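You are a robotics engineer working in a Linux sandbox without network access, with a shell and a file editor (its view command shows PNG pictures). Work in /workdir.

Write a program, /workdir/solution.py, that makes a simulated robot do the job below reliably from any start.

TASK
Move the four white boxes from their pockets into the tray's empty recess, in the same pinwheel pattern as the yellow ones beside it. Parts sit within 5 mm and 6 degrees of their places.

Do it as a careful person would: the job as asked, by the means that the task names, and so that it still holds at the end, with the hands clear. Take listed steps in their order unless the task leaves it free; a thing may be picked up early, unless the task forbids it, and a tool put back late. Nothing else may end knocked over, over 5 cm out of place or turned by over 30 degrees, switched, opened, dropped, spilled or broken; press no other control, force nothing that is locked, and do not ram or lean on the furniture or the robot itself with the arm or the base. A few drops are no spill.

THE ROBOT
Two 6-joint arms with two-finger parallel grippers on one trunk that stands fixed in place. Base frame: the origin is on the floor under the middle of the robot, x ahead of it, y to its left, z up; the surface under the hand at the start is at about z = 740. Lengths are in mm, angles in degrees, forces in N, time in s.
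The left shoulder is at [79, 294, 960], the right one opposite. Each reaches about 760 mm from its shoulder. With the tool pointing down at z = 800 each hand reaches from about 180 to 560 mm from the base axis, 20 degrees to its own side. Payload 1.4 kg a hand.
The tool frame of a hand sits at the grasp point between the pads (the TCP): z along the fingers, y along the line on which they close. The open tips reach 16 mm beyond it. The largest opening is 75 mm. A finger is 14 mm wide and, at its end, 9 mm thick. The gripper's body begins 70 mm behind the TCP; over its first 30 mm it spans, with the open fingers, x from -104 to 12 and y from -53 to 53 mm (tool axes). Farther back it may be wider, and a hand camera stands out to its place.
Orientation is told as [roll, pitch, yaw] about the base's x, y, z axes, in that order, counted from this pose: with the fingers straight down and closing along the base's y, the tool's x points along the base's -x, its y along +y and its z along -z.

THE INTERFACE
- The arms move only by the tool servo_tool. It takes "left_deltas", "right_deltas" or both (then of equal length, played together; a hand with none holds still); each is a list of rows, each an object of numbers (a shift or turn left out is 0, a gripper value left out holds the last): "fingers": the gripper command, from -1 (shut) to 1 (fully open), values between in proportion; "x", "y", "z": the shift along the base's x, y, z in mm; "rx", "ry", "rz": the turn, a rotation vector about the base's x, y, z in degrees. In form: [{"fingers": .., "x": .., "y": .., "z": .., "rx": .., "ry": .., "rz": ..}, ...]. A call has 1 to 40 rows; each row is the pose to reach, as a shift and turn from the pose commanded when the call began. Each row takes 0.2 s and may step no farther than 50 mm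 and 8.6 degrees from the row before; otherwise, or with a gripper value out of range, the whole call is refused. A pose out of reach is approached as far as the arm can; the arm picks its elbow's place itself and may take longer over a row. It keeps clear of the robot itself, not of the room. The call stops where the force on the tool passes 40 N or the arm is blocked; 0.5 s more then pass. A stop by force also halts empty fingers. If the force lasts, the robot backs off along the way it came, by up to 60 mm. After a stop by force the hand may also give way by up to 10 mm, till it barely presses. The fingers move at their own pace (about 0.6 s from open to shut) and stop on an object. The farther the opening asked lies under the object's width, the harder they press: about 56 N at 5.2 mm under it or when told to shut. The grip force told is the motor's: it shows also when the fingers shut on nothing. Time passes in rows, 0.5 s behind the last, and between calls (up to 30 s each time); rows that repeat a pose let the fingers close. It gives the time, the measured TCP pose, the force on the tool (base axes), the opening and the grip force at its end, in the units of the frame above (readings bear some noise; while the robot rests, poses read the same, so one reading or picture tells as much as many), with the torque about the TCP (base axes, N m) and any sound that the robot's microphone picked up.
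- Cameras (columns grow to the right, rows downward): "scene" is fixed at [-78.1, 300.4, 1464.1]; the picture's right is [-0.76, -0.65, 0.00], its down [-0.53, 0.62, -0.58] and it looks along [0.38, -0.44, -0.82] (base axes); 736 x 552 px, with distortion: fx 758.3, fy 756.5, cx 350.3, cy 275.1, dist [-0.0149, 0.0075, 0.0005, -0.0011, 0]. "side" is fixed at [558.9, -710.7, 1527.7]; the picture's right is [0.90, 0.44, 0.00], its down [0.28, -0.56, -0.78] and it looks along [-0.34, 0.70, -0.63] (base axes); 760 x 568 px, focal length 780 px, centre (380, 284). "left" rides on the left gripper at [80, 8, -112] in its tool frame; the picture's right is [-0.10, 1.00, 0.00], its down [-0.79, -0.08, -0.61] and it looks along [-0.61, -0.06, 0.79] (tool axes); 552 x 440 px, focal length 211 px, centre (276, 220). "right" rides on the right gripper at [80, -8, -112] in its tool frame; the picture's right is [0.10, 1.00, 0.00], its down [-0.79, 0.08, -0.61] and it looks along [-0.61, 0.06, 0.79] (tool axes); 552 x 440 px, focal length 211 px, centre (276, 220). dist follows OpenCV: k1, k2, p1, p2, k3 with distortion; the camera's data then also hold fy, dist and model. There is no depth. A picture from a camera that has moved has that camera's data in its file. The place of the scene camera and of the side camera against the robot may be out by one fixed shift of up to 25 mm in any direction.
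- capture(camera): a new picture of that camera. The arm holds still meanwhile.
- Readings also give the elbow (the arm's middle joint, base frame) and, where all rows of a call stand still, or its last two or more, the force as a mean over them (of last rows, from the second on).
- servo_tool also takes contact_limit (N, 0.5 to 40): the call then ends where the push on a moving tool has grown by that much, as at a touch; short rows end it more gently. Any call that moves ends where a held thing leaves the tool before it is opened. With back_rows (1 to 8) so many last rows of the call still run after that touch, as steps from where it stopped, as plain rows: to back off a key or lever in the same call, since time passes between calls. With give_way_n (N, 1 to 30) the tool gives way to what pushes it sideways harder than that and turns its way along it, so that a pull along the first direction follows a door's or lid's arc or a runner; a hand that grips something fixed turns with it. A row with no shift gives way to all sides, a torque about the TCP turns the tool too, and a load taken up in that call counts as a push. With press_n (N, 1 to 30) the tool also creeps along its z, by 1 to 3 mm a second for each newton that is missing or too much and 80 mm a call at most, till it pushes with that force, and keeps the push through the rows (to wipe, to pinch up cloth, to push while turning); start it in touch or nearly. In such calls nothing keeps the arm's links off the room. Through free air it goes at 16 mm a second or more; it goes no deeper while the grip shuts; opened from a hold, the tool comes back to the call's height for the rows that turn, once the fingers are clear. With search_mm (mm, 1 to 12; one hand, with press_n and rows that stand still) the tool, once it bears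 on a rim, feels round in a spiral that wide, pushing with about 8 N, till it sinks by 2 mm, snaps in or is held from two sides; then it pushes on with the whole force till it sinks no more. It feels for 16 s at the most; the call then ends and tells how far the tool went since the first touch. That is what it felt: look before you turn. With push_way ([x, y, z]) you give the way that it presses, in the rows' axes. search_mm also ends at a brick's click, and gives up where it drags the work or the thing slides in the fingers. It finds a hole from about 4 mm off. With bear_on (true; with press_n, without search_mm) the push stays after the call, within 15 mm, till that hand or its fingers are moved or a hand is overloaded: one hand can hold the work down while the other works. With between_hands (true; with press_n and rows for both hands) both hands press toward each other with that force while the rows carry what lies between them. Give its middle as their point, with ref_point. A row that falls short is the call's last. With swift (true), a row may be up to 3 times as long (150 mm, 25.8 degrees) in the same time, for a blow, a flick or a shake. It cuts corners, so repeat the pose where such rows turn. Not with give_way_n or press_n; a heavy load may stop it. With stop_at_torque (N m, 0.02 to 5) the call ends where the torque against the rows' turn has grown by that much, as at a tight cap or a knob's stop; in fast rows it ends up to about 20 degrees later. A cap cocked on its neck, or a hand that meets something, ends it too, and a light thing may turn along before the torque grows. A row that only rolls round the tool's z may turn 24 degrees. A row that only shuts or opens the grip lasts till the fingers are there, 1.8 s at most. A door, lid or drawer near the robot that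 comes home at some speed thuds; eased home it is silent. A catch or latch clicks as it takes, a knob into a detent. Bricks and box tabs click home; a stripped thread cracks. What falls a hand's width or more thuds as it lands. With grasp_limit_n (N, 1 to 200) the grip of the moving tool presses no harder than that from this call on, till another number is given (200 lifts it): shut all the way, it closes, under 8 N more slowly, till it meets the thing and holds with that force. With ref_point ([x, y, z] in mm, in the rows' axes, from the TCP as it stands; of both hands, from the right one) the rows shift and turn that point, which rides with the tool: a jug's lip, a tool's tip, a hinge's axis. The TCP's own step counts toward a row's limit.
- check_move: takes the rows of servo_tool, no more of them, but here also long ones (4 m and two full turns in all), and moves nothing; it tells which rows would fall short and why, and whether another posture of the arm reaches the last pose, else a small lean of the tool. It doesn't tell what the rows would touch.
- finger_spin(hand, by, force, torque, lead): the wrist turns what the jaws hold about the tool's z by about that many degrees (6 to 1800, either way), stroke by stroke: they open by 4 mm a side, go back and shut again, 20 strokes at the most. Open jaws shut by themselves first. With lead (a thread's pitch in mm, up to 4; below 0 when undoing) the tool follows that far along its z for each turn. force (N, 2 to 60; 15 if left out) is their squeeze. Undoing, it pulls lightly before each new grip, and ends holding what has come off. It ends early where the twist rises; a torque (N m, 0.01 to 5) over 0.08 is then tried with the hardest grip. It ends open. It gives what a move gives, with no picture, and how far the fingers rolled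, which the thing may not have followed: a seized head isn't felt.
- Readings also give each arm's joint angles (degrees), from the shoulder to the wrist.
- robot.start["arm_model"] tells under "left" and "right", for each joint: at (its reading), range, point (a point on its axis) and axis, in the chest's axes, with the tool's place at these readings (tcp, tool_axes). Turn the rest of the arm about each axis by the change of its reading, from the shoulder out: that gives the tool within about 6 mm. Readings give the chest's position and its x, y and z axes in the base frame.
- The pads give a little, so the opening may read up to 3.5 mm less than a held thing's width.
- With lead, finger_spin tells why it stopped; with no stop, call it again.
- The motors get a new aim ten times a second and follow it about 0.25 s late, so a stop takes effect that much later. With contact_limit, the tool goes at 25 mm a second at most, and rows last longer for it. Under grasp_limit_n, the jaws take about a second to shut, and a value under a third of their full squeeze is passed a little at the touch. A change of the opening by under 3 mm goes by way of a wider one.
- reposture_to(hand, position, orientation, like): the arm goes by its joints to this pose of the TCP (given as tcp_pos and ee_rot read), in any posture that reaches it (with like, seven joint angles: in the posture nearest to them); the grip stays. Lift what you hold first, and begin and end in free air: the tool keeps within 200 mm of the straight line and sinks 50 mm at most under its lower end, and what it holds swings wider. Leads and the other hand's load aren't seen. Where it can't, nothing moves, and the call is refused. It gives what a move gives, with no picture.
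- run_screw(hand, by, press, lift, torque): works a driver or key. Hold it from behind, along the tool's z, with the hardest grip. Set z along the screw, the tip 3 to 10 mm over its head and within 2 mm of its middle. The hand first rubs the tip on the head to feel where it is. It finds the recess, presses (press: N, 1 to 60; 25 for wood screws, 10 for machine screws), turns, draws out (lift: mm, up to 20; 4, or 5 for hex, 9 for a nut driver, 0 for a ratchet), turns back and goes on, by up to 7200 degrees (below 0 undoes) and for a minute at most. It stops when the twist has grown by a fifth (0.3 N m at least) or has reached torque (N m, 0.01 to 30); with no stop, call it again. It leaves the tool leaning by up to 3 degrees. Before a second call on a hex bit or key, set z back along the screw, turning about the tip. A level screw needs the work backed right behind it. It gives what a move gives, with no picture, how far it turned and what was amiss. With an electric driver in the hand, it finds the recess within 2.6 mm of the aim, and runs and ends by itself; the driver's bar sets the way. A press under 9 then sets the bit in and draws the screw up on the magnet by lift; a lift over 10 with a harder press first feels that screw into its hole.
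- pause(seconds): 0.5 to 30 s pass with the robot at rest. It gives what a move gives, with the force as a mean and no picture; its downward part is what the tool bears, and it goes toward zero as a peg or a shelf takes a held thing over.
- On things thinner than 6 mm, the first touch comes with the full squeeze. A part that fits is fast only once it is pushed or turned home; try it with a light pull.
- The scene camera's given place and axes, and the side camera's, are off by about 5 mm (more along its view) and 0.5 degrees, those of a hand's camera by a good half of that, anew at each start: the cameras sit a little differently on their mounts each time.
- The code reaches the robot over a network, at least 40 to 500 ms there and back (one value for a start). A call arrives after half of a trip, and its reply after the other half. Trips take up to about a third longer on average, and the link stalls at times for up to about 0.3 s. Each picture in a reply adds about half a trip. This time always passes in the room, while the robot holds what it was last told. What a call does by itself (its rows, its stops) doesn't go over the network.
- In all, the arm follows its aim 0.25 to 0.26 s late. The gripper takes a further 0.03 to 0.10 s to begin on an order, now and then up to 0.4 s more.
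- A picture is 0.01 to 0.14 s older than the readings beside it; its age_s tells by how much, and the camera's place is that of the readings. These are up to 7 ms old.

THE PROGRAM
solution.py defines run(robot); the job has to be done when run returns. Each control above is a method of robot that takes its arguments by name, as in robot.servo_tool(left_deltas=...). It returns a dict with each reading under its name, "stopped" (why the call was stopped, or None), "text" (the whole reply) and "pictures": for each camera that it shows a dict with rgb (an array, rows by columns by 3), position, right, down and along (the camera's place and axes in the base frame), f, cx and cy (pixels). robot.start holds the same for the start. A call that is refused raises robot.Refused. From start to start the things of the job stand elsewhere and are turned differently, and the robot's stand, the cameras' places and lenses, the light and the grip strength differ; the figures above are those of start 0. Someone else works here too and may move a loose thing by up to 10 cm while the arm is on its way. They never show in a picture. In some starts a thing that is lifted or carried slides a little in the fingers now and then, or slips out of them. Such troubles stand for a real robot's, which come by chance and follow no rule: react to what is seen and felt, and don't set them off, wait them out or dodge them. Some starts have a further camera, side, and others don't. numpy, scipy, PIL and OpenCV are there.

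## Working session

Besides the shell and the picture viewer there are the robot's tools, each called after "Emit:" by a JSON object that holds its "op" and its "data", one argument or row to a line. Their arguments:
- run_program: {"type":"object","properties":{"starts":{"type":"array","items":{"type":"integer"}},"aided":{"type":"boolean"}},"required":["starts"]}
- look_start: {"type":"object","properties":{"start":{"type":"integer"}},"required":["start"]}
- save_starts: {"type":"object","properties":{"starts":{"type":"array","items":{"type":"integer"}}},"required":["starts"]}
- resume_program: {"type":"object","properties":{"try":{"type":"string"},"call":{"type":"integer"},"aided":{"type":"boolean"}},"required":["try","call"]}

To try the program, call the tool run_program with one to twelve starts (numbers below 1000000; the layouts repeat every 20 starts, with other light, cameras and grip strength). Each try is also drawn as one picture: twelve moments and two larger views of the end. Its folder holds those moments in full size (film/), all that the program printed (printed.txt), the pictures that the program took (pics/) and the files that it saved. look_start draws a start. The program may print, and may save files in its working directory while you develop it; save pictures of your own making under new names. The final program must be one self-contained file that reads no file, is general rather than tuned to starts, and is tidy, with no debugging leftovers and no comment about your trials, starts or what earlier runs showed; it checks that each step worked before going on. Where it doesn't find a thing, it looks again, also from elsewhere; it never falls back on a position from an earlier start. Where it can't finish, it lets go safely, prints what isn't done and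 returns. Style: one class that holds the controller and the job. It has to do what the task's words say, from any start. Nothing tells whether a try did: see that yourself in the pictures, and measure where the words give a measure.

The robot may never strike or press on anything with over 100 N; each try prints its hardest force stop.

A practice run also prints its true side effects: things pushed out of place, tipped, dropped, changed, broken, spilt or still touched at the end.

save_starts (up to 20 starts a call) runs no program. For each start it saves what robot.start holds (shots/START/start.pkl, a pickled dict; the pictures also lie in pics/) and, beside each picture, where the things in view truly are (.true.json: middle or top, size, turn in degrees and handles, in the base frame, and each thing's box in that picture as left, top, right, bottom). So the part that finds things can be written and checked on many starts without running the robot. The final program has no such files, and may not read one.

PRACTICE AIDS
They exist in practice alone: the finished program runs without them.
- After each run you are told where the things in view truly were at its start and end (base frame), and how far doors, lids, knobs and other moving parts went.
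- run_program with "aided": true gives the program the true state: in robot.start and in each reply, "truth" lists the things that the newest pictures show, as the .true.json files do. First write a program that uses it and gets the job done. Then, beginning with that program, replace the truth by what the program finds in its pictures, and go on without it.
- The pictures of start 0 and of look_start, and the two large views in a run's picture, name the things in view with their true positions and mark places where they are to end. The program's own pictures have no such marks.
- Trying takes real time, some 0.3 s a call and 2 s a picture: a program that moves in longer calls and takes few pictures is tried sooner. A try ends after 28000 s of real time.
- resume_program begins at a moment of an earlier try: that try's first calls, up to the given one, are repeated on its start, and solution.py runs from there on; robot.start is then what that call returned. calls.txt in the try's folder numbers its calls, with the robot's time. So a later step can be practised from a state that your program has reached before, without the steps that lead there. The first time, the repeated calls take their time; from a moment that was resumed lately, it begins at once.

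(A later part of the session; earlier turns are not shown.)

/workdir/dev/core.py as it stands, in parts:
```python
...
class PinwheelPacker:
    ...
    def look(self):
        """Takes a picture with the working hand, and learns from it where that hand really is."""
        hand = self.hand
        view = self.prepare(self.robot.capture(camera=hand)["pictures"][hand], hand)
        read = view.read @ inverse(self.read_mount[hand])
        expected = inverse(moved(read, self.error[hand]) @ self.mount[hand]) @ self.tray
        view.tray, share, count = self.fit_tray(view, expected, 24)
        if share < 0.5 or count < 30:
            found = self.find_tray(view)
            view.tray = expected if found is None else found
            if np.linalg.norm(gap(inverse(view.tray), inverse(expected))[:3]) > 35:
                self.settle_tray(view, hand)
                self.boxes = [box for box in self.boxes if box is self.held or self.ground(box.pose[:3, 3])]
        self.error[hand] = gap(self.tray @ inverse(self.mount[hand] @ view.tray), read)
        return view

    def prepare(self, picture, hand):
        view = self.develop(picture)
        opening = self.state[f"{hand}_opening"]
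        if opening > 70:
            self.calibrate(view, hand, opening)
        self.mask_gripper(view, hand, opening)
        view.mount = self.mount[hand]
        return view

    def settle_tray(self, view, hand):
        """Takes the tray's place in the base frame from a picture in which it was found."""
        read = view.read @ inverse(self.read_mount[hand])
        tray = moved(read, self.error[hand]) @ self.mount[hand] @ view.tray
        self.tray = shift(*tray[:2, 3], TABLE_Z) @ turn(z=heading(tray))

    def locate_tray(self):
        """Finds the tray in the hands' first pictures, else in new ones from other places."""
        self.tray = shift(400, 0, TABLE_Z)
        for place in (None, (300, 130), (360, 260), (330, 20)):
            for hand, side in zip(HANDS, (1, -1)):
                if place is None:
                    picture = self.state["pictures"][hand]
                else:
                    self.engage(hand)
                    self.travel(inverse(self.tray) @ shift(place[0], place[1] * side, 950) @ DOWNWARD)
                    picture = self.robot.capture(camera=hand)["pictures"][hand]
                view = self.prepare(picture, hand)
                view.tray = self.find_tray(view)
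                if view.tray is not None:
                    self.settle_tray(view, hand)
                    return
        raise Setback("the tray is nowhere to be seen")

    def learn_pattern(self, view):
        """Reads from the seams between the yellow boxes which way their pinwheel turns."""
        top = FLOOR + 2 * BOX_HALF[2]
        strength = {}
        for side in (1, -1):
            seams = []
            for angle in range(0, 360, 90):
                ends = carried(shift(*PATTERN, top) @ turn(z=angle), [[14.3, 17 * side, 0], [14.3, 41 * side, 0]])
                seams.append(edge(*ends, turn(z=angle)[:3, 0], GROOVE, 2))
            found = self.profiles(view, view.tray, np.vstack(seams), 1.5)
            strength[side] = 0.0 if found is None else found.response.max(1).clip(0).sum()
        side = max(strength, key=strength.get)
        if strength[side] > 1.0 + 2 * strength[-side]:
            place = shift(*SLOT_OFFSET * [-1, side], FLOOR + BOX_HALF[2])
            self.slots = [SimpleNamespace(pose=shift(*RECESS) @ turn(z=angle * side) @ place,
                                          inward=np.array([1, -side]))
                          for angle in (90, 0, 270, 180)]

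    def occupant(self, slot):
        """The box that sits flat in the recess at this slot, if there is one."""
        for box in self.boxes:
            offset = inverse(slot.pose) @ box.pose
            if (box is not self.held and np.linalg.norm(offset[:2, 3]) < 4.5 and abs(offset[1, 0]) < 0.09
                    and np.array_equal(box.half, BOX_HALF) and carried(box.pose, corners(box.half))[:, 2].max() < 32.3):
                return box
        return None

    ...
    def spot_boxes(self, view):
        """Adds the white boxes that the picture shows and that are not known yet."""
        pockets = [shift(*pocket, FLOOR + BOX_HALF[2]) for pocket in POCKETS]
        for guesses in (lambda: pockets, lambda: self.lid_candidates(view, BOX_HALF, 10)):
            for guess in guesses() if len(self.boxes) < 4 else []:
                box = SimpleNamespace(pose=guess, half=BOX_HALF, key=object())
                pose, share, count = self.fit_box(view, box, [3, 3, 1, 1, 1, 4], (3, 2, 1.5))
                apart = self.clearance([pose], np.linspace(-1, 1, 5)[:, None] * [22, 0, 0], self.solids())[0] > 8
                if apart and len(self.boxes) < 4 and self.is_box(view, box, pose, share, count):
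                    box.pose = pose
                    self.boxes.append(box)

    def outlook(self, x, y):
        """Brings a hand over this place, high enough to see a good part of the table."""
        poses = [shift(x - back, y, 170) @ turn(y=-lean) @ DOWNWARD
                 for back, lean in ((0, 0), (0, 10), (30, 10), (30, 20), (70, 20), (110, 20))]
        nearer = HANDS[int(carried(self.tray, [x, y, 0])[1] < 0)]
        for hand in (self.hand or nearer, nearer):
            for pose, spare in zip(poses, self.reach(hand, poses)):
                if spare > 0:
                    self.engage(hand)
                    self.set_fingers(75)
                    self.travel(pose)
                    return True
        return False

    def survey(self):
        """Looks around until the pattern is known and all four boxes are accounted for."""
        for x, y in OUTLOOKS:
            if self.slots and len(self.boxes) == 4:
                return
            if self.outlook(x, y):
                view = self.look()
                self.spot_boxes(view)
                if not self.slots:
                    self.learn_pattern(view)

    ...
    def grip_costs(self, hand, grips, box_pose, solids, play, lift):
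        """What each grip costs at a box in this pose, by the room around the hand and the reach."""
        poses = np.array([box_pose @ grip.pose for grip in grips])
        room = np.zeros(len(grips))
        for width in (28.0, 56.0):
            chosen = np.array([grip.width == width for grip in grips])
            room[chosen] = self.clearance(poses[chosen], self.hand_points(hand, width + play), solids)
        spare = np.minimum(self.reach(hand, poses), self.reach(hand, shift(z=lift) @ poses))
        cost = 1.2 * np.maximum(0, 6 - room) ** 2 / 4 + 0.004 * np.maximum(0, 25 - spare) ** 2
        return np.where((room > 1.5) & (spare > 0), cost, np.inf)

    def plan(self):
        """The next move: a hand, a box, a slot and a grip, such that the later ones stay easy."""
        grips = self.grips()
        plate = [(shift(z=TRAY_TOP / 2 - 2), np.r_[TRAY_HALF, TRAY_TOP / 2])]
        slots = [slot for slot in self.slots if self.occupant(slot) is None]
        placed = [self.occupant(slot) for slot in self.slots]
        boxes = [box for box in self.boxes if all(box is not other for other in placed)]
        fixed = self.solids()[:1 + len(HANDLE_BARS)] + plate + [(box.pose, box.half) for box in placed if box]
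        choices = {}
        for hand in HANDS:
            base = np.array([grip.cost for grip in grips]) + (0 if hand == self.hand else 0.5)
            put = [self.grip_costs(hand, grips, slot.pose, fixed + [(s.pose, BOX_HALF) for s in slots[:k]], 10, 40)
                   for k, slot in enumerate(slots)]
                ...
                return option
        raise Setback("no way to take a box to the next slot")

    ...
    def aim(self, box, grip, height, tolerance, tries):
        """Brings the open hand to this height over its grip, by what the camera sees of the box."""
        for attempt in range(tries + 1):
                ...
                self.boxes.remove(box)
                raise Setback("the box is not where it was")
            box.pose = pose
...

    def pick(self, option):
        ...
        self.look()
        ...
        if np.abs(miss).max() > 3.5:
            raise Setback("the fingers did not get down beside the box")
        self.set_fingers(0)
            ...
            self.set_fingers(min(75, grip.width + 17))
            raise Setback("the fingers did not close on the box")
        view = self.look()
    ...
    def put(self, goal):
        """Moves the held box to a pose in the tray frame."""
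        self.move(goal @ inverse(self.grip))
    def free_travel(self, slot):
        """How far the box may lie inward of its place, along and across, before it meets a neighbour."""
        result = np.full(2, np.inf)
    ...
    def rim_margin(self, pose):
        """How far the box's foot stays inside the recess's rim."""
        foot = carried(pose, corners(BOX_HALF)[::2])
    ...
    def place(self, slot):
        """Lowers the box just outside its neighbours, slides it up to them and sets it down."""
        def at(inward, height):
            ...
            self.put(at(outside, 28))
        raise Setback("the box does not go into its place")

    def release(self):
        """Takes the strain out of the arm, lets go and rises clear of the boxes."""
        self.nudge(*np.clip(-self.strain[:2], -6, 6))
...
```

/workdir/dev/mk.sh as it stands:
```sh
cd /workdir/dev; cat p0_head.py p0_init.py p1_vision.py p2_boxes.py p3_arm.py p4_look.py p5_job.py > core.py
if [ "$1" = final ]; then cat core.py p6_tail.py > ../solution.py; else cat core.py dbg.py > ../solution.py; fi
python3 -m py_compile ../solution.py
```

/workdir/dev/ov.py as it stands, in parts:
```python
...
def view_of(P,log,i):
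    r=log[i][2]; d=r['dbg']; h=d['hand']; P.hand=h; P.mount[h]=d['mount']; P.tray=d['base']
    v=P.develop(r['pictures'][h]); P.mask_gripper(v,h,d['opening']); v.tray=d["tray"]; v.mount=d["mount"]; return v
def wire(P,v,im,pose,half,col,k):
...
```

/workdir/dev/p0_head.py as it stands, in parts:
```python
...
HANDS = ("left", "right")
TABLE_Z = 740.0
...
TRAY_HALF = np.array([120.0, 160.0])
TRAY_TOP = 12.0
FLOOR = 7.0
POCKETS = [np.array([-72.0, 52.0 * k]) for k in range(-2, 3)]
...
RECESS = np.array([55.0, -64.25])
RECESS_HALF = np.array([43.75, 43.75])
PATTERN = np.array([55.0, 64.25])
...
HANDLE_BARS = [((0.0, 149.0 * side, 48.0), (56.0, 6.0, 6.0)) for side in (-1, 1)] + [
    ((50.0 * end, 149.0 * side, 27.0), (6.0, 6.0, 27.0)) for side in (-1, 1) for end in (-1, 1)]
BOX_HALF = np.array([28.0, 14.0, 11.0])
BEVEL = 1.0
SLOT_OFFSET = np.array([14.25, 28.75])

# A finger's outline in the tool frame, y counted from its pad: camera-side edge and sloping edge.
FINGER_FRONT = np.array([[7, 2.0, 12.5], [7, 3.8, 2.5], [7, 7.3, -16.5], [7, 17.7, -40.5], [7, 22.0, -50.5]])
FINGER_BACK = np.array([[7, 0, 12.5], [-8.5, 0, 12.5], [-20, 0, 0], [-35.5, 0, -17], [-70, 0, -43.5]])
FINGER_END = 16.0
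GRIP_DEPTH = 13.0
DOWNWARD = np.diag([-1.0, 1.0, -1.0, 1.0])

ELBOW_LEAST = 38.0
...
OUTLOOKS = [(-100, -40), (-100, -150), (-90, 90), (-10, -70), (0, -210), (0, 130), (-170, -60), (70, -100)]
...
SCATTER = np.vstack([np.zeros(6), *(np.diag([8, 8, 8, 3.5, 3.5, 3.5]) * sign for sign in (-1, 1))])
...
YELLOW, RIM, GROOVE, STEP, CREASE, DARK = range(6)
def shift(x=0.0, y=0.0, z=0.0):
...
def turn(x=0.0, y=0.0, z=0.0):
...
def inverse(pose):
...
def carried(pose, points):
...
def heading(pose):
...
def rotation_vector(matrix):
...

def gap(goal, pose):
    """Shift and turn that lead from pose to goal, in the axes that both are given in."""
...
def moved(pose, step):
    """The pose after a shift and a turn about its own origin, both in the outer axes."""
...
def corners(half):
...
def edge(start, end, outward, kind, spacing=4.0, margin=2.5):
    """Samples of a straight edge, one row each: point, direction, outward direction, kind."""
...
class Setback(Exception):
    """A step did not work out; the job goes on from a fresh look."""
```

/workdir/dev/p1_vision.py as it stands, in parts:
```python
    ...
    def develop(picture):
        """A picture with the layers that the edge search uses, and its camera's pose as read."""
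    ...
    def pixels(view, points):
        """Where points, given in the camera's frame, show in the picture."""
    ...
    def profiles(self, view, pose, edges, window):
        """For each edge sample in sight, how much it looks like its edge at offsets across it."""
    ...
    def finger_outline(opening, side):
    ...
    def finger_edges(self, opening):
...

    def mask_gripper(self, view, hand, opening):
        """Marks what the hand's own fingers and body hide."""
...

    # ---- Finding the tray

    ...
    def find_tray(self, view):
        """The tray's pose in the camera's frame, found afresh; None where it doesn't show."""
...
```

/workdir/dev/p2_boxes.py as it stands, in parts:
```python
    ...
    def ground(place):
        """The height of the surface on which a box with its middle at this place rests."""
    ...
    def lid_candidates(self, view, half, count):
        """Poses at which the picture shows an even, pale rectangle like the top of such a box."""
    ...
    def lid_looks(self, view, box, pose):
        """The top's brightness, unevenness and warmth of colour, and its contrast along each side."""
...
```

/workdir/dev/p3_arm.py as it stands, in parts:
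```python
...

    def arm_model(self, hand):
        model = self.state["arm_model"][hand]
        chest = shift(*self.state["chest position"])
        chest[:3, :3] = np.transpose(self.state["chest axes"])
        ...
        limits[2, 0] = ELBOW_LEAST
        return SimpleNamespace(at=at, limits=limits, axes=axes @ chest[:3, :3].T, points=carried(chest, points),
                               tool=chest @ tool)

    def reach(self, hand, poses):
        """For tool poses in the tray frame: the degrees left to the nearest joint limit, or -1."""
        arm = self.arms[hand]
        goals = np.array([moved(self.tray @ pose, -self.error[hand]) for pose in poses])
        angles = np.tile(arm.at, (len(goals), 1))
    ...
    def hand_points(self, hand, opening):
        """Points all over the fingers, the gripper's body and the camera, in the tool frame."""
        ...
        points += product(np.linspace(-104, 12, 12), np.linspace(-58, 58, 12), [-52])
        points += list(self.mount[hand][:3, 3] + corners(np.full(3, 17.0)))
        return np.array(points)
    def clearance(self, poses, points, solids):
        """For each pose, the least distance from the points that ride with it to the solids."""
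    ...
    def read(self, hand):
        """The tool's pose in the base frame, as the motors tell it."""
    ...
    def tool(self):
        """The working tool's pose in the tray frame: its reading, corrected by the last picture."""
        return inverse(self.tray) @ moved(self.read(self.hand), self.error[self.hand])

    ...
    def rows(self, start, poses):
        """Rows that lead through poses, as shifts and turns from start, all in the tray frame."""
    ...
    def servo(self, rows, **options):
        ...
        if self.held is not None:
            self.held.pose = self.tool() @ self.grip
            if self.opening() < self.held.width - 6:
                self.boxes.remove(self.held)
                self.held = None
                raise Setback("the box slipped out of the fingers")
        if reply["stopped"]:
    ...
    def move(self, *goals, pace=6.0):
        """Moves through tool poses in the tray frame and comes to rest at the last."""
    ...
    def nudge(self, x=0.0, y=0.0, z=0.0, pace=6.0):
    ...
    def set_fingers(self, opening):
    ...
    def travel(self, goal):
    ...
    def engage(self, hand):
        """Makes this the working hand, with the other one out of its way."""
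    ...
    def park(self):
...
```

```bash
cd /workdir/dev; cp -r /workdir/dev /tmp/dev_v1; cat > p0_init.py <<'E'
class PinwheelPacker:
    def __init__(self, robot):
        self.robot = robot
        self.state = dict(robot.start)
        self.arms = {hand: self.arm_model(hand) for hand in HANDS}
        self.hand = None
        self.tray = shift(400, 0, TABLE_Z)
        self.slots = []
        self.boxes = []
        self.lost_at = None
        self.held = None
        self.grip = None
        self.strain = np.zeros(3)

E
python3 - <<'E'
s=open('p0_head.py').read()
s=s.replace("GRIP_DEPTH = 13.0\n","GRIP_DEPTH = 13.0\nGRIP_PLAY = 17.0\n")
s=s.replace('''def gap(goal''','''def tilt(pose):
    return np.degrees(np.arccos(np.clip(pose[2, 2], -1, 1)))


def gap(goal''')
s=s.replace("SLOT_OFFSET = np.array([14.25, 28.75])\n","SLOT_OFFSET = np.array([14.25, 28.75])\nFREE_STRIP_X = -16.0\n")
open('p0_head.py','w').write(s)

s=open('p1_vision.py').read()
a=s.index('    def mask_gripper'); b=s.index('    # ---- Finding the tray')
s=s[:a]+'''    def mask_gripper(self, view, opening):
        """Marks what the hand's own fingers and body hide."""
        outlines = [[[7, -70, -50], [7, 70, -50], [7, 70, -110], [7, -70, -110]]]
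        for side in (-1, 1):
            front, back = self.finger_outline(opening, side)
            outlines.append(np.vstack([front[::-1], back]))
        for outline in outlines:
            spots = self.pixels(view, carried(inverse(view.mount), outline))
            cv2.fillPoly(view.clear, [spots.round().astype(np.int32)], 0)
        view.clear = cv2.erode(view.clear, np.ones((7, 7), np.uint8))

    def calibrate(self, view, arm, opening):
        """Finds from the open fingers where the camera really sits on the hand."""
        edges = self.finger_edges(opening)
        nominal = inverse(arm.read_mount)
        trials = [self.fit(view, shift(z=depth) @ nominal, lambda eye: edges, nominal, [6, 6, 6, 0.2, 0.2, 0.2],
                           (12, 8, 5, 3, 2, 1.5)) for depth in (-8, 0, 8)]
        arm.mount_fits.append(max(trials, key=lambda trial: trial.share))
        best = max(fit.share for fit in arm.mount_fits)
        steps = [gap(inverse(fit.pose), arm.read_mount) for fit in arm.mount_fits if fit.share >= 0.85 * best]
        arm.mount = moved(arm.read_mount, np.median(steps, axis=0))

'''+s[b:]
open('p1_vision.py','w').write(s)

s=open('p3_arm.py').read()
s=s.replace('''    def arm_model(self, hand):
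''','''    def arm_model(self, hand):
        """An arm's joints and camera mount, and what has been learnt of its errors."""
''')
s=s.replace('''        return SimpleNamespace(at=at, limits=limits, axes=axes @ chest[:3, :3].T, points=carried(chest, points),
                               tool=chest @ tool)
''','''        mount = inverse(self.read(hand)) @ self.develop(self.state["pictures"][hand]).read
        return SimpleNamespace(at=at, limits=limits, axes=axes @ chest[:3, :3].T, points=carried(chest, points),
                               tool=chest @ tool, read_mount=mount, mount=mount, mount_fits=[],
                               error=np.zeros(6), looked_from=np.eye(4))
''')
s=s.replace("-self.error[hand]) for pose","-arm.error) for pose").replace("self.mount[hand][:3, 3]","self.arms[hand].mount[:3, 3]")
s=s.replace("self.error[self.hand])","self.arms[self.hand].error)")
s=s.replace('''                self.boxes.remove(self.held)
                self.held = None
''','''                self.forget(self.held)
''')
s=s.replace("self.held.pose = self.tool() @ self.grip","self.held.pose = self.tool() @ self.grip")
open('p3_arm.py','w').write(s)
E
cat > p4_look.py <<'E'
    # ---- Looking

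    def prepare(self, picture, hand):
        view, arm, opening = self.develop(picture), self.arms[hand], self.state[f"{hand}_opening"]
        if opening > 70 and len(arm.mount_fits) < 7:
            self.calibrate(view, arm, opening)
        view.mount, view.tool_read = arm.mount, view.read @ inverse(arm.read_mount)
        self.mask_gripper(view, opening)
        return view

    def look(self):
        """Takes a picture with the working hand, and learns from it where that hand really is."""
        arm = self.arms[self.hand]
        view = self.prepare(self.robot.capture(camera=self.hand)["pictures"][self.hand], self.hand)
        expected = inverse(moved(view.tool_read, arm.error) @ view.mount) @ self.tray
        distance, angle = np.linalg.norm(gap(view.tool_read, arm.looked_from).reshape(2, 3), axis=1)
        doubt = min(15, 2 + 0.04 * distance + 0.04 * angle), min(4, 0.5 + 0.008 * distance + 0.03 * angle)
        fit = self.fit_tray(view, expected, doubt)
        if doubt[0] > 4 or fit.share < 0.68:
            fit = self.fit_tray(view, expected, np.maximum(doubt, (4, 1)), SCATTER)
        view.tray = fit.pose
        if fit.share < 0.5 or fit.count < 20:
            found = self.find_tray(view)
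            view.tray = expected if found is None else found
            if np.linalg.norm(gap(inverse(view.mount @ view.tray), inverse(view.mount @ expected))[:3]) > 25:
                self.settle_tray(view, arm)
                self.boxes = [box for box in self.boxes if box is self.held or self.ground(box.pose[:3, 3])]
        arm.error = gap(self.tray @ inverse(view.mount @ view.tray), view.tool_read)
        arm.looked_from = view.tool_read
        return view

    def settle_tray(self, view, arm):
        """Takes the tray's place in the base frame from a picture in which it was found."""
        tray = moved(view.tool_read, arm.error) @ view.mount @ view.tray
        self.tray = shift(*tray[:2, 3], TABLE_Z) @ turn(z=heading(tray))

    def locate_tray(self):
        """Finds the tray in the hands' first pictures, else in new ones from other places."""
        for place in (None, (300, 130), (360, 260), (330, 20)):
            for hand, side in zip(HANDS, (1, -1)):
                if place is None:
                    picture = self.state["pictures"][hand]
                else:
                    self.engage(hand)
                    self.travel(inverse(self.tray) @ shift(place[0], place[1] * side, 950) @ DOWNWARD)
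                    picture = self.robot.capture(camera=hand)["pictures"][hand]
                view = self.prepare(picture, hand)
                view.tray = self.find_tray(view)
                if view.tray is not None:
                    self.settle_tray(view, self.arms[hand])
                    return
        raise Setback("the tray is nowhere to be seen")

    def learn_pattern(self, view):
        """Reads from the seams between the yellow boxes which way their pinwheel turns."""
        top = FLOOR + 2 * BOX_HALF[2]
        strength = {}
        for side in (1, -1):
            seams = []
            for angle in range(0, 360, 90):
                ends = carried(shift(*PATTERN, top) @ turn(z=angle), [[14.3, 17 * side, 0], [14.3, 41 * side, 0]])
                seams.append(edge(*ends, turn(z=angle)[:3, 0], GROOVE, 2))
            found = self.profiles(view, view.tray, np.vstack(seams), 1.5)
            strength[side] = 0.0 if found is None else found.response.max(1).clip(0).sum()
        side = max(strength, key=strength.get)
        if strength[side] > 1.0 + 2 * strength[-side]:
            place = shift(*SLOT_OFFSET * [-1, side], FLOOR + BOX_HALF[2])
            self.slots = [SimpleNamespace(pose=shift(*RECESS) @ turn(z=angle * side) @ place,
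                                          inward=np.array([1, -side]))
                          for angle in (90, 0, 270, 180)]

    def occupant(self, slot):
        """The box that sits flat in the recess at this slot, if there is one."""
        for box in self.boxes:
            offset = inverse(slot.pose) @ box.pose
            top = carried(box.pose, corners(box.half))[:, 2].max() - FLOOR
            if (box is not self.held and np.linalg.norm(offset[:2, 3]) < 7 and abs(offset[1, 0]) < 0.1
                    and top < 2 * BOX_HALF[2] + 3.2):
                return box
        return None

    def forget(self, box):
        self.boxes = [other for other in self.boxes if other is not box]
        self.lost_at = box.pose[:2, 3]
        if box is self.held:
            self.held = None

    def at_rest(self, box):
        """The box's pose made level on its ground, unless it plainly leans or lies on something."""
        place = box.pose[:3, 3]
        level = shift(*place[:2], self.ground(place) + box.half[2]) @ turn(z=heading(box.pose))
        return level if tilt(box.pose) < 4 and abs(level[2, 3] - place[2]) < 3 else box.pose

    def refit(self, view, box):
        """Brings a resting box's pose up to date; tells whether the picture shows it there."""
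        prior = self.at_rest(box)
        trials = [self.fit_box(view, box, prior, [4, 4, 1.2, 2, 2, 5], windows)
                  for windows in ((3, 2, 1.5), (7, 4, 2.5, 1.5))]
        fit = max(trials, key=lambda trial: trial.count)
        if fit.share < 0.55 or fit.count < 22:
            return False
        box.pose = fit.pose
        return True

    def is_box(self, view, box, fit):
        looks = self.lid_looks(view, box, fit.pose)
        return (looks is not None and fit.share > 0.68 and fit.count > 40 and looks.rough < 0.13
                and looks.light > 90 and np.abs(looks.contrast).mean() > 0.2)

    def spot_boxes(self, view):
        """Adds the white boxes that the picture shows and that are not known yet."""
        pockets = [shift(*pocket, FLOOR + BOX_HALF[2]) for pocket in POCKETS]
        for guesses in (lambda: pockets, lambda: self.lid_candidates(view, BOX_HALF, 10)):
            for guess in guesses() if len(self.boxes) < 4 else []:
                box = SimpleNamespace(pose=guess, half=BOX_HALF)
                fit = self.fit_box(view, box, guess, [3, 3, 1, 1, 1, 4], (3, 2, 1.5))
                apart = self.clearance([fit.pose], np.linspace(-1, 1, 5)[:, None] * [22, 0, 0], self.solids())[0] > 8
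                if apart and len(self.boxes) < 4 and self.is_box(view, box, fit):
                    box.pose = fit.pose
                    self.boxes.append(box)

    def outlook(self, x, y, height=170):
        """Brings a hand over this place, high enough to see a good part of the table."""
        poses = [shift(x - back, y, height) @ turn(y=-lean) @ DOWNWARD
                 for back, lean in ((0, 0), (0, 10), (30, 10), (30, 20), (70, 20), (110, 20))]
        nearer = HANDS[int(carried(self.tray, [x, y, 0])[1] < 0)]
        for hand in (self.hand or nearer, nearer):
            for pose, spare in zip(poses, self.reach(hand, poses)):
                if spare > 0:
                    self.engage(hand)
                    self.travel(pose)
                    self.set_fingers(75)
                    return True
        return False

    def survey(self):
        """Looks around until the pattern is known and all four boxes are accounted for."""
        for x, y in OUTLOOKS if self.lost_at is None else [self.lost_at, *OUTLOOKS]:
            if self.slots and len(self.boxes) == 4:
                break
            if self.outlook(x, y):
                view = self.look()
                self.spot_boxes(view)
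                if not self.slots:
                    self.learn_pattern(view)
        self.lost_at = None

E
cat > p5_job.py <<'E'
    # ---- Planning

    def grips(self):
        """Ways to hold a box: the tool's pose in the box's frame. The second half mirrors the first."""
        outline = np.vstack([np.linspace(start, end, 40) for start, end in (
            ([7, 0, -20], [7, 0, FINGER_END]), ([-8, 0, FINGER_END], FINGER_BACK[1]), FINGER_BACK[1:3])])
        result = []
        for angle, lean in product(range(0, 360, 90), range(0, 45, 5)):
            leaning = turn(y=-lean) @ DOWNWARD
            x, _, z = carried(leaning, outline).T
            touching = x[z < z.min() + GRIP_DEPTH]
            seat = shift(-(touching.min() + touching.max()) / 2, 0, BOX_HALF[2] - GRIP_DEPTH - z.min()) @ leaning
            lengthwise = angle % 180 > 0
            for offset in (0,) if lengthwise else (0, -8, 8, -14.3, 14.3):
                result.append(SimpleNamespace(
                    pose=turn(z=angle) @ shift(x=offset) @ seat, width=56.0 if lengthwise else 28.0,
                    cost=0.06 * abs(lean - 15) + 0.04 * abs(offset)))
        return result

    def grip_costs(self, hand, grips, box_pose, solids):
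        """What each grip costs at a box in this pose, by the room around the hand and the reach."""
        poses = np.array([box_pose @ grip.pose for grip in grips])
        widths = np.array([grip.width for grip in grips])
        room, spare = np.zeros(len(grips)), np.zeros(len(grips))
        solids = solids + [(shift(z=TRAY_TOP / 2 - 2), np.r_[TRAY_HALF, TRAY_TOP / 2])]
        for width in set(widths):
            room[widths == width] = self.clearance(poses[widths == width],
                                                   self.hand_points(hand, width + GRIP_PLAY), solids)
        free = room > 1.5
        if free.any():
            spare[free] = self.reach(hand, np.vstack([poses[free], shift(z=40) @ poses[free]])).reshape(2, -1).min(0)
        cost = 0.3 * np.maximum(0, 6 - room) ** 2 + 0.004 * np.maximum(0, 25 - spare) ** 2
        return np.where(spare > 0, cost, np.inf)

    def plan(self):
        """The next move: a hand, a box, a slot and a grip, such that the later ones stay easy."""
        grips = self.grips()
        slots = [slot for slot in self.slots if self.occupant(slot) is None]
        placed = [box for box in map(self.occupant, self.slots) if box]
        boxes = [box for box in self.boxes if all(box is not other for other in placed)]
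        fixed = self.solids()[:1 + len(HANDLE_BARS)] + [(box.pose, box.half) for box in placed]
        choices = {}
        for hand in HANDS:
            base = np.array([grip.cost for grip in grips]) + (0 if hand == self.hand else 0.5)
            put = [self.grip_costs(hand, grips, slot.pose, fixed + [(s.pose, BOX_HALF) for s in slots[:k]])
                   for k, slot in enumerate(slots)]
            for b, box in enumerate(boxes):
                take = self.grip_costs(hand, grips, self.at_rest(box), self.solids(without=box))
                for k, flip in product(range(len(slots)), (0, 180)):
                    costs = base + np.roll(take, flip * len(grips) // 360) + put[k]
                    choices.setdefault((k, b), []).extend(
                        SimpleNamespace(cost=costs[g], hand=hand, box=box, slot=slots[k], flip=flip, grip=grips[g])
                        for g in np.nonzero(np.isfinite(costs))[0])
        least = {key: min([option.cost for option in options], default=100.0) for key, options in choices.items()}
        orders = sorted(permutations(range(len(boxes))), key=lambda order: sum(least[k, b] for k, b in enumerate(order)))
        for order in orders:
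            for option in sorted(choices[0, order[0]], key=lambda option: option.cost):
                return option
        raise Setback("no way to take a box to the next slot")

    # ---- Picking

    def aim(self, box, grip, height, tolerance, tries):
        """Brings the open hand to this height over its grip, by what the camera sees of the box."""
        for attempt in range(tries + 1):
            if not self.refit(self.look(), box):
                self.forget(box)
                raise Setback("the box is not where it was")
            goal = shift(*box.pose[:3, 3] - self.at_rest(box)[:3, 3] + [0, 0, height]) @ self.at_rest(box) @ grip
            miss = gap(goal, self.tool())
            within = np.abs(miss) < tolerance
            if within.all() or attempt == tries:
                return miss
            self.move(shift(z=-miss[2] * within[2]) @ goal)

    def pick(self, option):
        box, grip = option.box, option.grip
        box.pose = box.pose @ turn(z=option.flip)
        self.engage(option.hand)
        self.travel(shift(z=38) @ self.at_rest(box) @ grip.pose)
        self.set_fingers(grip.width + GRIP_PLAY)
        self.aim(box, grip.pose, GRIP_DEPTH + 8, [2.5, 2.5, 6, 2, 2, 2], 4)
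        miss = self.aim(box, grip.pose, 0, [1.8] * 6, 5)
        if np.abs(miss).max() > 3.5:
            raise Setback("the fingers did not get down beside the box")
        self.set_fingers(0)
        if abs(self.opening() - grip.width + 1) > 3.5:
            self.set_fingers(grip.width + GRIP_PLAY)
            raise Setback("the fingers did not close on the box")
        self.refit(self.look(), box)
        box.width = grip.width
        box.anchor = self.squared(inverse(self.tool()) @ box.pose)
        self.held, self.grip = box, box.anchor
        self.nudge(z=20)

    @staticmethod
    def squared(grip):
        """A box's pose in the tool frame, set square and midway between the pads."""
        axis = grip[:3, np.abs(grip[1, :3]).argmax()]
        result = moved(grip, np.r_[0, 0, 0, np.degrees(np.cross(axis * np.sign(axis[1]), [0, 1, 0]))])
        result[1, 3] = 0
        return result

    # ---- Placing

    def watch_held(self):
        """Looks, and gives the held box's pose in the tray frame, also where it has slid."""
        view = self.look()
        box, tool = self.held, self.tool()
        prior, pivot = tool @ box.anchor, shift(*box.anchor[:3, 3])
        pivot = inverse(box.anchor) @ pivot
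        fit = self.fit_box(view, box, prior, [1, 0.4, 1, 0.3, 1.2, 0.3], (3, 2, 1.5), pivot)
        if fit.share < 0.8 or np.linalg.norm(gap(fit.pose, prior)) > 2:
            starts = [prior @ pivot @ shift(x, 0, z) @ turn(y=angle) @ inverse(pivot)
                      for x, z, angle in product((-5, 0, 5), (0, 5, 10), (-12, 0, 12))]
            trials = [self.fit_box(view, box, start, [4, 0.4, 4, 0.3, 8, 0.3], (5, 3, 2, 1.5), pivot)
                      for start in starts]
            slid = max(trials, key=lambda trial: trial.count)
            if slid.count > fit.count + 6 and slid.share > 0.75:
                fit, box.anchor = slid, self.squared(inverse(tool) @ slid.pose)
        box.pose, self.grip = fit.pose, inverse(tool) @ fit.pose
        return box.pose

    def put(self, goal):
        """Moves the held box to a pose in the tray frame."""
        self.move(goal @ inverse(self.grip))

    def free_travel(self, slot):
        """How far the box may lie inward of its place, along and across, before it meets a neighbour."""
        result = np.full(2, np.inf)
        for box in filter(None, map(self.occupant, self.slots)):
            points = carried(inverse(slot.pose) @ box.pose, corners(box.half))[:, :2] * slot.inward
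            apart = points.min(0) - BOX_HALF[:2]
            if apart.min() < -10:
                result[apart.argmax()] = min(result[apart.argmax()], apart.max())
        return result

    def rim_margin(self, pose):
        """How far the box's foot stays inside the recess's rim."""
        foot = carried(pose, corners(BOX_HALF)[::2])
        return (RECESS_HALF - np.abs(foot[:, :2] - RECESS)).min()

    def place(self, slot):
        """Lowers the box just outside its neighbours, slides it up to them and sets it down."""
        def at(inward, height):
            return slot.pose @ shift(*inward * slot.inward, height)

        def measured():
            offset = inverse(slot.pose) @ self.watch_held()
            return offset[:2, 3] * slot.inward, offset[2, 3], np.abs(rotation_vector(offset)).max()

        free = self.free_travel(slot)
        outside = np.where(np.isfinite(free), free - 5, 2.5)
        self.travel(at(outside, 40) @ inverse(self.grip))
        inward, height, twist = measured()
        for attempt in range(5):
            inside = np.full(2, 2.5 + 0.7 * attempt)
            if height > 18:
                for _ in range(6):
                    if np.abs(inward - outside).max() < 2 and twist < 1.5 and height < 34:
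                        break
                    self.put(at(outside, np.clip(height - 3, 27, 30)))
                    inward, height, twist = measured()
                self.strain[:] = 0
                for _ in range(2):
                    if height > 15:
                        self.put(at(outside, 11))
                        inward, height, twist = measured()
            for _ in range(6):
                if height > 18 or (self.rim_margin(self.held.pose) > 1.7 + 0.5 * attempt and twist < 1.5):
                    break
                self.put(at(inside, np.clip(height, 7, 12)))
                inward, height, twist = measured()
            for _ in range(3):
                if height > 18 or height < 1.5 or self.strain[2] < -16:
                    break
                self.put(at(np.maximum(inward, inside - 0.5), -1.5))
                inward, height, twist = measured()
            if height < 2.5:
                return self.release()
            self.nudge(z=6 - self.strain[2])
            inward, height, twist = measured()
        raise Setback("the box does not go into its place")

    def release(self):
        """Takes the strain out of the arm, lets go and rises clear of the boxes."""
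        slack = np.clip(self.strain, [-2, -2, -8], [2, 2, 8])
        if np.abs(self.strain - slack).max() > 1:
            self.nudge(*slack - self.strain)
        box, self.held = self.held, None
        self.set_fingers(box.width + GRIP_PLAY)
        self.nudge(z=32)
        if not self.refit(self.look(), box):
            self.forget(box)

    # ---- The job

    def run(self):
        self.locate_tray()
        self.engage(HANDS[int(carried(self.tray, [*RECESS, 0])[1] < -30)])
        for _ in range(10):
            try:
                self.survey()
                if all(self.occupant(slot) for slot in self.slots):
                    break
                option = self.plan()
                self.pick(option)
                self.place(option.slot)
            except Setback as setback:
                print(setback)
                if self.held is not None:
                    break
        self.park()
E
cat > dbg.py <<'E'
import pickle, time, traceback
class Rec:
    def __init__(s,r,log): s._r=r; s._log=log; s.start=r.start; s.Refused=r.Refused; log.append(('start',{},dict(r.start)))
    def __getattr__(s,n):
        f=getattr(s._r,n)
        def g(**kw):
            r=f(**kw); s._log.append((n,kw,dict(r))); return r
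        return g
class Dbg(PinwheelPacker):
    def __init__(s,robot):
        s.log=[]; s.out=open('trace.txt','w'); s.ind=0; super().__init__(Rec(robot,s.log))
    def p(s,*a):
        with np.printoptions(precision=1,suppress=True,linewidth=200,floatmode='fixed'): print(f'{len(s.log)-1:3d}',' '.join(' '.join(str(x).split()) for x in a),file=s.out,flush=True)
    def ps(s,T): return np.r_[T[:3,3],rotation_vector(turn(z=-heading(T))@T)[:2],heading(T)]
    def servo(s,rows,**o):
        try: super().servo(rows,**o)
        finally:
            r=s.log[-1][2]; h=s.hand
            if h+'_opening' in r: s.p('mv',h[0],len(rows),np.array([rows[-1].get(k,0) for k in ('x','y','z','rx','ry','rz')]),'->',s.ps(s.tool()@DOWNWARD),'F',np.array(r[h+'_contact_force']),'op',r[h+'_opening'],r['stopped'] or '','t',r['clock'])
    def fit_tray(s,*a):
        r=super().fit_tray(*a); s.ft=r; return r
    def look(s):
        v=super().look(); a=s.arms[s.hand]; s.log[-1][2]['dbg']=dict(tray=v.tray,mount=a.mount,hand=s.hand,opening=s.opening(),boxes=[(b.pose.copy(),b.half,b is s.held) for b in s.boxes],base=s.tray,anchor=s.held and s.held.anchor)
        s.p('look',f'{s.ft.share:.2f}',s.ft.count,'tool',s.ps(s.tool()@DOWNWARD),'err',a.error); s.fits=[]; return v
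    def fit_box(s,view,box,*a,**k):
        r=super().fit_box(view,box,*a,**k); s.fits.append(r); return r
    def tell(s,box,tag):
        r=([f for f in s.fits if f.pose is box.pose] or s.fits[-1:])[0]
        s.log[-1][2].setdefault('fits',[]).append(((box.pose.copy(),r.share,r.count),box.half,box is s.held))
        tr=s.log[-1][2].get('truth'); e=''
        if tr:
            t0=[t for t in s.robot.start['truth'] if t['name']=='pallet tray'][0]['centre']; W=[(np.array(t['centre'])-[t0[0],t0[1],740],t) for t in tr if t['name']=='pallet box']
            if W: w,t=min(W,key=lambda w:np.linalg.norm(w[0]-box.pose[:3,3])); e=f"true {w.astype(int)} {t['yaw']} {t['tilt']}"
        s.p('  '+tag,s.ps(box.pose),f'{r.share:.2f}',r.count,e)
    def refit(s,view,box):
        r=super().refit(view,box); s.tell(box,'box' if r else 'NOBOX'); return r
    def watch_held(s):
        a=s.held.anchor; r=super().watch_held(); s.tell(s.held,'held')
        if a is not s.held.anchor: s.p('SLID',gap(s.held.anchor,a))
        return r
    def spot_boxes(s,view):
        n=len(s.boxes); super().spot_boxes(view)
        for b in s.boxes[n:]: s.tell(b,'new')
def _wrap(name):
    def f(s,*a,**k):
        s.p(name.upper()); t=time.process_time()
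        try: r=getattr(PinwheelPacker,name)(s,*a,**k)
        except Setback as e: s.p('SETBACK',e); raise
        if name=='plan' and r: s.p('plan',r.hand,'box',s.ps(r.box.pose),'slot',s.ps(r.slot.pose),'grip',s.ps(r.grip.pose@DOWNWARD),r.grip.width,round(r.cost,1),f'{time.process_time()-t:.1f}s')
        return r
    setattr(Dbg,name,f)
for n in ('survey','plan','pick','place','release','inspect','set_aside','give_up','recover'):
    if hasattr(PinwheelPacker,n): _wrap(n)
def run(robot):
    d=Dbg(robot)
    try: d.run()
    except Exception: traceback.print_exc(); d.p(traceback.format_exc())
    finally: pickle.dump(d.log,open('log.pkl','wb'))
E
sh mk.sh; python3 - <<'E'
s=open('/workdir/dev/ov.py').read()
s=s.replace("P.mount[h]=d['mount']","P.arms[h].mount=d['mount']").replace("""P.mask_gripper(v,h,d['opening']); v.tray=d["tray"]; v.mount=d["mount"]; return v""","""v.tray=d["tray"]; v.mount=d["mount"]; P.mask_gripper(v,d['opening']); return v""")
open('/workdir/dev/ov.py','w').write(s)
E
python3 t5.py 0 6
```

```text
== 0 [377. 110. 740.]
  left  box [ -80. -198.] w56 lean 15 yaw -116->-0 cost 0.0 3.9s
  left  box [-72. -52.] w56 lean 15 yaw -90->-90 cost 0.0 3.0s
  left  box [-72.  52.] w56 lean 15 yaw -90->-0 cost 0.0 1.9s
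  left  box [-72.   0.] w28 lean 20 yaw -0->-0 cost 1.6 0.9s
== 6 [527. -40. 740.]
  right box [-143.  -81.] w56 lean 20 yaw -1->-0 cost 0.3 3.2s
  right box [-72. -52.] w28 lean 30 yaw 0->0 cost 2.6 2.4s
  right box [-72.  52.] w56 lean 35 yaw 90->-0 cost 1.3 1.6s
  right box [-72.   0.] w28 lean 25 yaw -0->-0 cost 2.0 0.8s
```

Emit:
{"op": "run_program", "data": {
  "starts": [0,6,9,3],
  "aided": true
}}

```text
start 0: the program ran to its end; ended at 363 s after 186 calls; force stops 0; side effects: none; picture: runs/005_start0/film.png
truly, at the start (base frame, mm): pallet box middle [305.0, 162.0, 758.0], turned -90.0 degrees; pallet box middle [305.0, 110.0, 758.0], turned -90.0 degrees; pallet box middle [305.0, 58.0, 758.0], turned -90.0 degrees; pallet box middle [297.0, -88.0, 751.0], turned -116.0 degrees; steel roller middle [305.0, -158.0, 757.0], turned -90.0 degrees; pallet box middle [418.0, 203.0, 758.0], turned 90.0 degrees; pallet box middle [403.0, 160.0, 758.0], turned -180.0 degrees; pallet box middle [461.0, 188.0, 758.0], turned 0.0 degrees; steel roller middle [305.0, -206.0, 757.0], turned -90.0 degrees; pallet box middle [446.0, 146.0, 758.0], turned -90.0 degrees; pallet tray middle [377.0, 110.0, 767.0], turned -90.0 degrees; steel roller middle [429.0, -158.0, 757.0], turned -90.0 degrees; brake roller middle [305.0, -254.0, 757.0], turned -90.0 degrees; steel roller middle [429.0, -206.0, 757.0], turned -90.0 degrees; steel roller middle [305.0, -302.0, 757.0], turned -90.0 degrees; brake roller middle [429.0, -254.0, 757.0], turned -90.0 degrees
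truly, at the end (base frame, mm): pallet box middle [459.0, 62.0, 758.0], turned 1.0 degrees; pallet box middle [416.0, 74.0, 758.0], turned -90.0 degrees; pallet box middle [402.0, 32.0, 758.0], turned 0.0 degrees; pallet box middle [447.0, 19.0, 758.0], turned -90.0 degrees; steel roller middle [305.0, -302.0, 757.0], turned -90.0 degrees; brake roller middle [305.0, -254.0, 757.0], turned -90.0 degrees; steel roller middle [305.0, -206.0, 757.0], turned -90.0 degrees; brake roller middle [429.0, -254.0, 757.0], turned -90.0 degrees; steel roller middle [305.0, -158.0, 757.0], turned -90.0 degrees; pallet box middle [418.0, 203.0, 758.0], turned 90.0 degrees; steel roller middle [429.0, -206.0, 757.0], turned -90.0 degrees; pallet box middle [403.0, 160.0, 758.0], turned -180.0 degrees; pallet box middle [460.0, 188.0, 758.0], turned 0.0 degrees; steel roller middle [429.0, -158.0, 757.0], turned -90.0 degrees; pallet box middle [446.0, 146.0, 758.0], turned -90.0 degrees; pallet tray middle [377.0, 110.0, 767.0], turned -90.0 degrees
the box is not where it was
the box is not where it was
the box slipped out of the fingers
the arm stopped: stopped in row 1 (left hand): the held thing left the tool; the commanded pose is now the measured one

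start 6: the program ran to its end; ended at 81 s after 26 calls; force stops 0; side effects: none; picture: runs/005_start6/film.png
truly, at the start (base frame, mm): pallet box middle [455.0, 12.0, 758.0], turned -90.0 degrees; pallet box middle [455.0, -40.0, 758.0], turned -90.0 degrees; pallet box middle [455.0, -92.0, 758.0], turned -90.0 degrees; pallet box middle [384.0, -121.0, 751.0], turned 179.0 degrees; steel roller middle [455.0, -308.0, 757.0], turned -90.0 degrees; steel roller middle [455.0, -356.0, 757.0], turned -90.0 degrees; brake roller middle [455.0, -404.0, 757.0], turned -90.0 degrees; pallet box middle [553.0, 10.0, 758.0], turned -180.0 degrees; pallet box middle [568.0, 53.0, 758.0], turned 90.0 degrees; pallet tray middle [527.0, -40.0, 767.0], turned -90.0 degrees; steel roller middle [579.0, -308.0, 757.0], turned -90.0 degrees; steel roller middle [455.0, -452.0, 757.0], turned -90.0 degrees; steel roller middle [579.0, -356.0, 757.0], turned -90.0 degrees; pallet box middle [596.0, -5.0, 758.0], turned -90.0 degrees; pallet box middle [611.0, 38.0, 758.0], turned 0.0 degrees; brake roller middle [579.0, -404.0, 757.0], turned -90.0 degrees
truly, at the end (base frame, mm): pallet box middle [455.0, 12.0, 758.0], turned -90.0 degrees; pallet box middle [455.0, -40.0, 758.0], turned -90.0 degrees; pallet box middle [557.0, -116.0, 758.0], turned 180.0 degrees; pallet box middle [384.0, -121.0, 751.0], turned 179.0 degrees; steel roller middle [455.0, -356.0, 757.0], turned -90.0 degrees; steel roller middle [455.0, -308.0, 757.0], turned -90.0 degrees; brake roller middle [455.0, -404.0, 757.0], turned -90.0 degrees; steel roller middle [455.0, -452.0, 757.0], turned -90.0 degrees; steel roller middle [579.0, -356.0, 757.0], turned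 -90.0 degrees; steel roller middle [579.0, -308.0, 757.0], turned -90.0 degrees; brake roller middle [579.0, -404.0, 757.0], turned -90.0 degrees
no way to take a box to the next slot
no way to take a box to the next slot
no way to take a box to the next slot
no way to take a box to the next slot
no way to take a box to the next slot
no way to take a box to the next slot
no way to take a box to the next slot
no way to take a box to the next slot
no way to take a box to the next slot

start 9: the program ran to its end; ended at 246 s after 96 calls; force stops 0; side effects: none; picture: runs/005_start9/film.png
truly, at the start (base frame, mm): pallet box middle [227.0, -9.0, 751.0], turned -6.0 degrees; pallet box middle [305.0, -90.0, 758.0], turned -90.0 degrees; pallet box middle [305.0, -142.0, 758.0], turned -90.0 degrees; pallet box middle [227.0, -191.0, 751.0], turned 147.0 degrees; pallet box middle [403.0, -40.0, 758.0], turned -180.0 degrees; pallet box middle [418.0, 3.0, 758.0], turned 90.0 degrees; steel roller middle [305.0, -358.0, 757.0], turned -90.0 degrees; pallet tray middle [377.0, -90.0, 767.0], turned -90.0 degrees; pallet box middle [446.0, -55.0, 758.0], turned -90.0 degrees; steel roller middle [305.0, -406.0, 757.0], turned -90.0 degrees; pallet box middle [461.0, -12.0, 758.0], turned 0.0 degrees; steel roller middle [429.0, -358.0, 757.0], turned -90.0 degrees; brake roller middle [305.0, -454.0, 757.0], turned -90.0 degrees; steel roller middle [429.0, -406.0, 757.0], turned -90.0 degrees; steel roller middle [305.0, -502.0, 757.0], turned -90.0 degrees; brake roller middle [429.0, -454.0, 757.0], turned -90.0 degrees
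truly, at the end (base frame, mm): pallet box middle [227.0, -9.0, 751.0], turned -6.0 degrees; pallet box middle [423.0, -127.0, 758.0], turned -90.0 degrees; pallet box middle [409.0, -170.0, 758.0], turned 0.0 degrees; pallet box middle [227.0, -191.0, 751.0], turned 147.0 degrees; steel roller middle [305.0, -358.0, 757.0], turned -90.0 degrees; steel roller middle [305.0, -406.0, 757.0], turned -90.0 degrees; brake roller middle [305.0, -454.0, 757.0], turned -90.0 degrees; steel roller middle [305.0, -502.0, 757.0], turned -90.0 degrees; steel roller middle [429.0, -358.0, 757.0], turned -90.0 degrees; steel roller middle [429.0, -406.0, 757.0], turned -90.0 degrees; brake roller middle [429.0, -454.0, 757.0], turned -90.0 degrees; pallet tray middle [377.0, -90.0, 767.0], turned -90.0 degrees; pallet box middle [403.0, -40.0, 758.0], turned -180.0 degrees; pallet box middle [446.0, -55.0, 758.0], turned -90.0 degrees; pallet box middle [418.0, 3.0, 758.0], turned 90.0 degrees
the box is not where it was
the box is not where it was
the box is not where it was
the box is not where it was
the box is not where it was
the box is not where it was
the box is not where it was
the box is not where it was

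start 3: the program ran to its end; ended at 173 s after 95 calls; force stops 0; side effects: none; picture: runs/005_start3/film.png
truly, at the start (base frame, mm): pallet box middle [355.0, 62.0, 758.0], turned -90.0 degrees; pallet box middle [355.0, 10.0, 758.0], turned -90.0 degrees; pallet box middle [355.0, -42.0, 758.0], turned -90.0 degrees; pallet box middle [355.0, -94.0, 758.0], turned -90.0 degrees; pallet box middle [453.0, 60.0, 758.0], turned -180.0 degrees; pallet box middle [468.0, 103.0, 758.0], turned 90.0 degrees; pallet tray middle [427.0, 10.0, 767.0], turned -90.0 degrees; pallet box middle [496.0, 45.0, 758.0], turned -90.0 degrees; pallet box middle [511.0, 88.0, 758.0], turned 0.0 degrees; steel roller middle [355.0, -258.0, 757.0], turned -90.0 degrees; steel roller middle [355.0, -306.0, 757.0], turned -90.0 degrees; steel roller middle [479.0, -258.0, 757.0], turned -90.0 degrees; brake roller middle [355.0, -354.0, 757.0], turned -90.0 degrees; steel roller middle [479.0, -306.0, 757.0], turned -90.0 degrees; steel roller middle [355.0, -402.0, 757.0], turned -90.0 degrees; brake roller middle [479.0, -354.0, 757.0], turned -90.0 degrees
truly, at the end (base frame, mm): pallet box middle [355.0, 62.0, 758.0], turned -90.0 degrees; pallet box middle [509.0, -43.0, 758.0], turned -180.0 degrees; pallet box middle [466.0, -26.0, 758.0], turned -90.0 degrees; pallet box middle [457.0, -70.0, 758.0], turned 0.0 degrees; brake roller middle [355.0, -354.0, 757.0], turned -90.0 degrees; steel roller middle [355.0, -306.0, 757.0], turned -90.0 degrees; steel roller middle [355.0, -402.0, 757.0], turned -90.0 degrees; steel roller middle [355.0, -258.0, 757.0], turned -90.0 degrees; brake roller middle [479.0, -354.0, 757.0], turned -90.0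 degrees; steel roller middle [479.0, -306.0, 757.0], turned -90.0 degrees; steel roller middle [479.0, -258.0, 757.0], turned -90.0 degrees; pallet box middle [468.0, 103.0, 758.0], turned 90.0 degrees; pallet box middle [453.0, 60.0, 758.0], turned 180.0 degrees; pallet box middle [511.0, 88.0, 758.0], turned 0.0 degrees; pallet box middle [496.0, 45.0, 758.0], turned -90.0 degrees; pallet tray middle [427.0, 10.0, 767.0], turned -90.0 degrees
no way to take a box to the next slot
no way to take a box to the next slot
no way to take a box to the next slot
no way to take a box to the next slot
no way to take a box to the next slot
no way to take a box to the next slot
no way to take a box to the next slot
```

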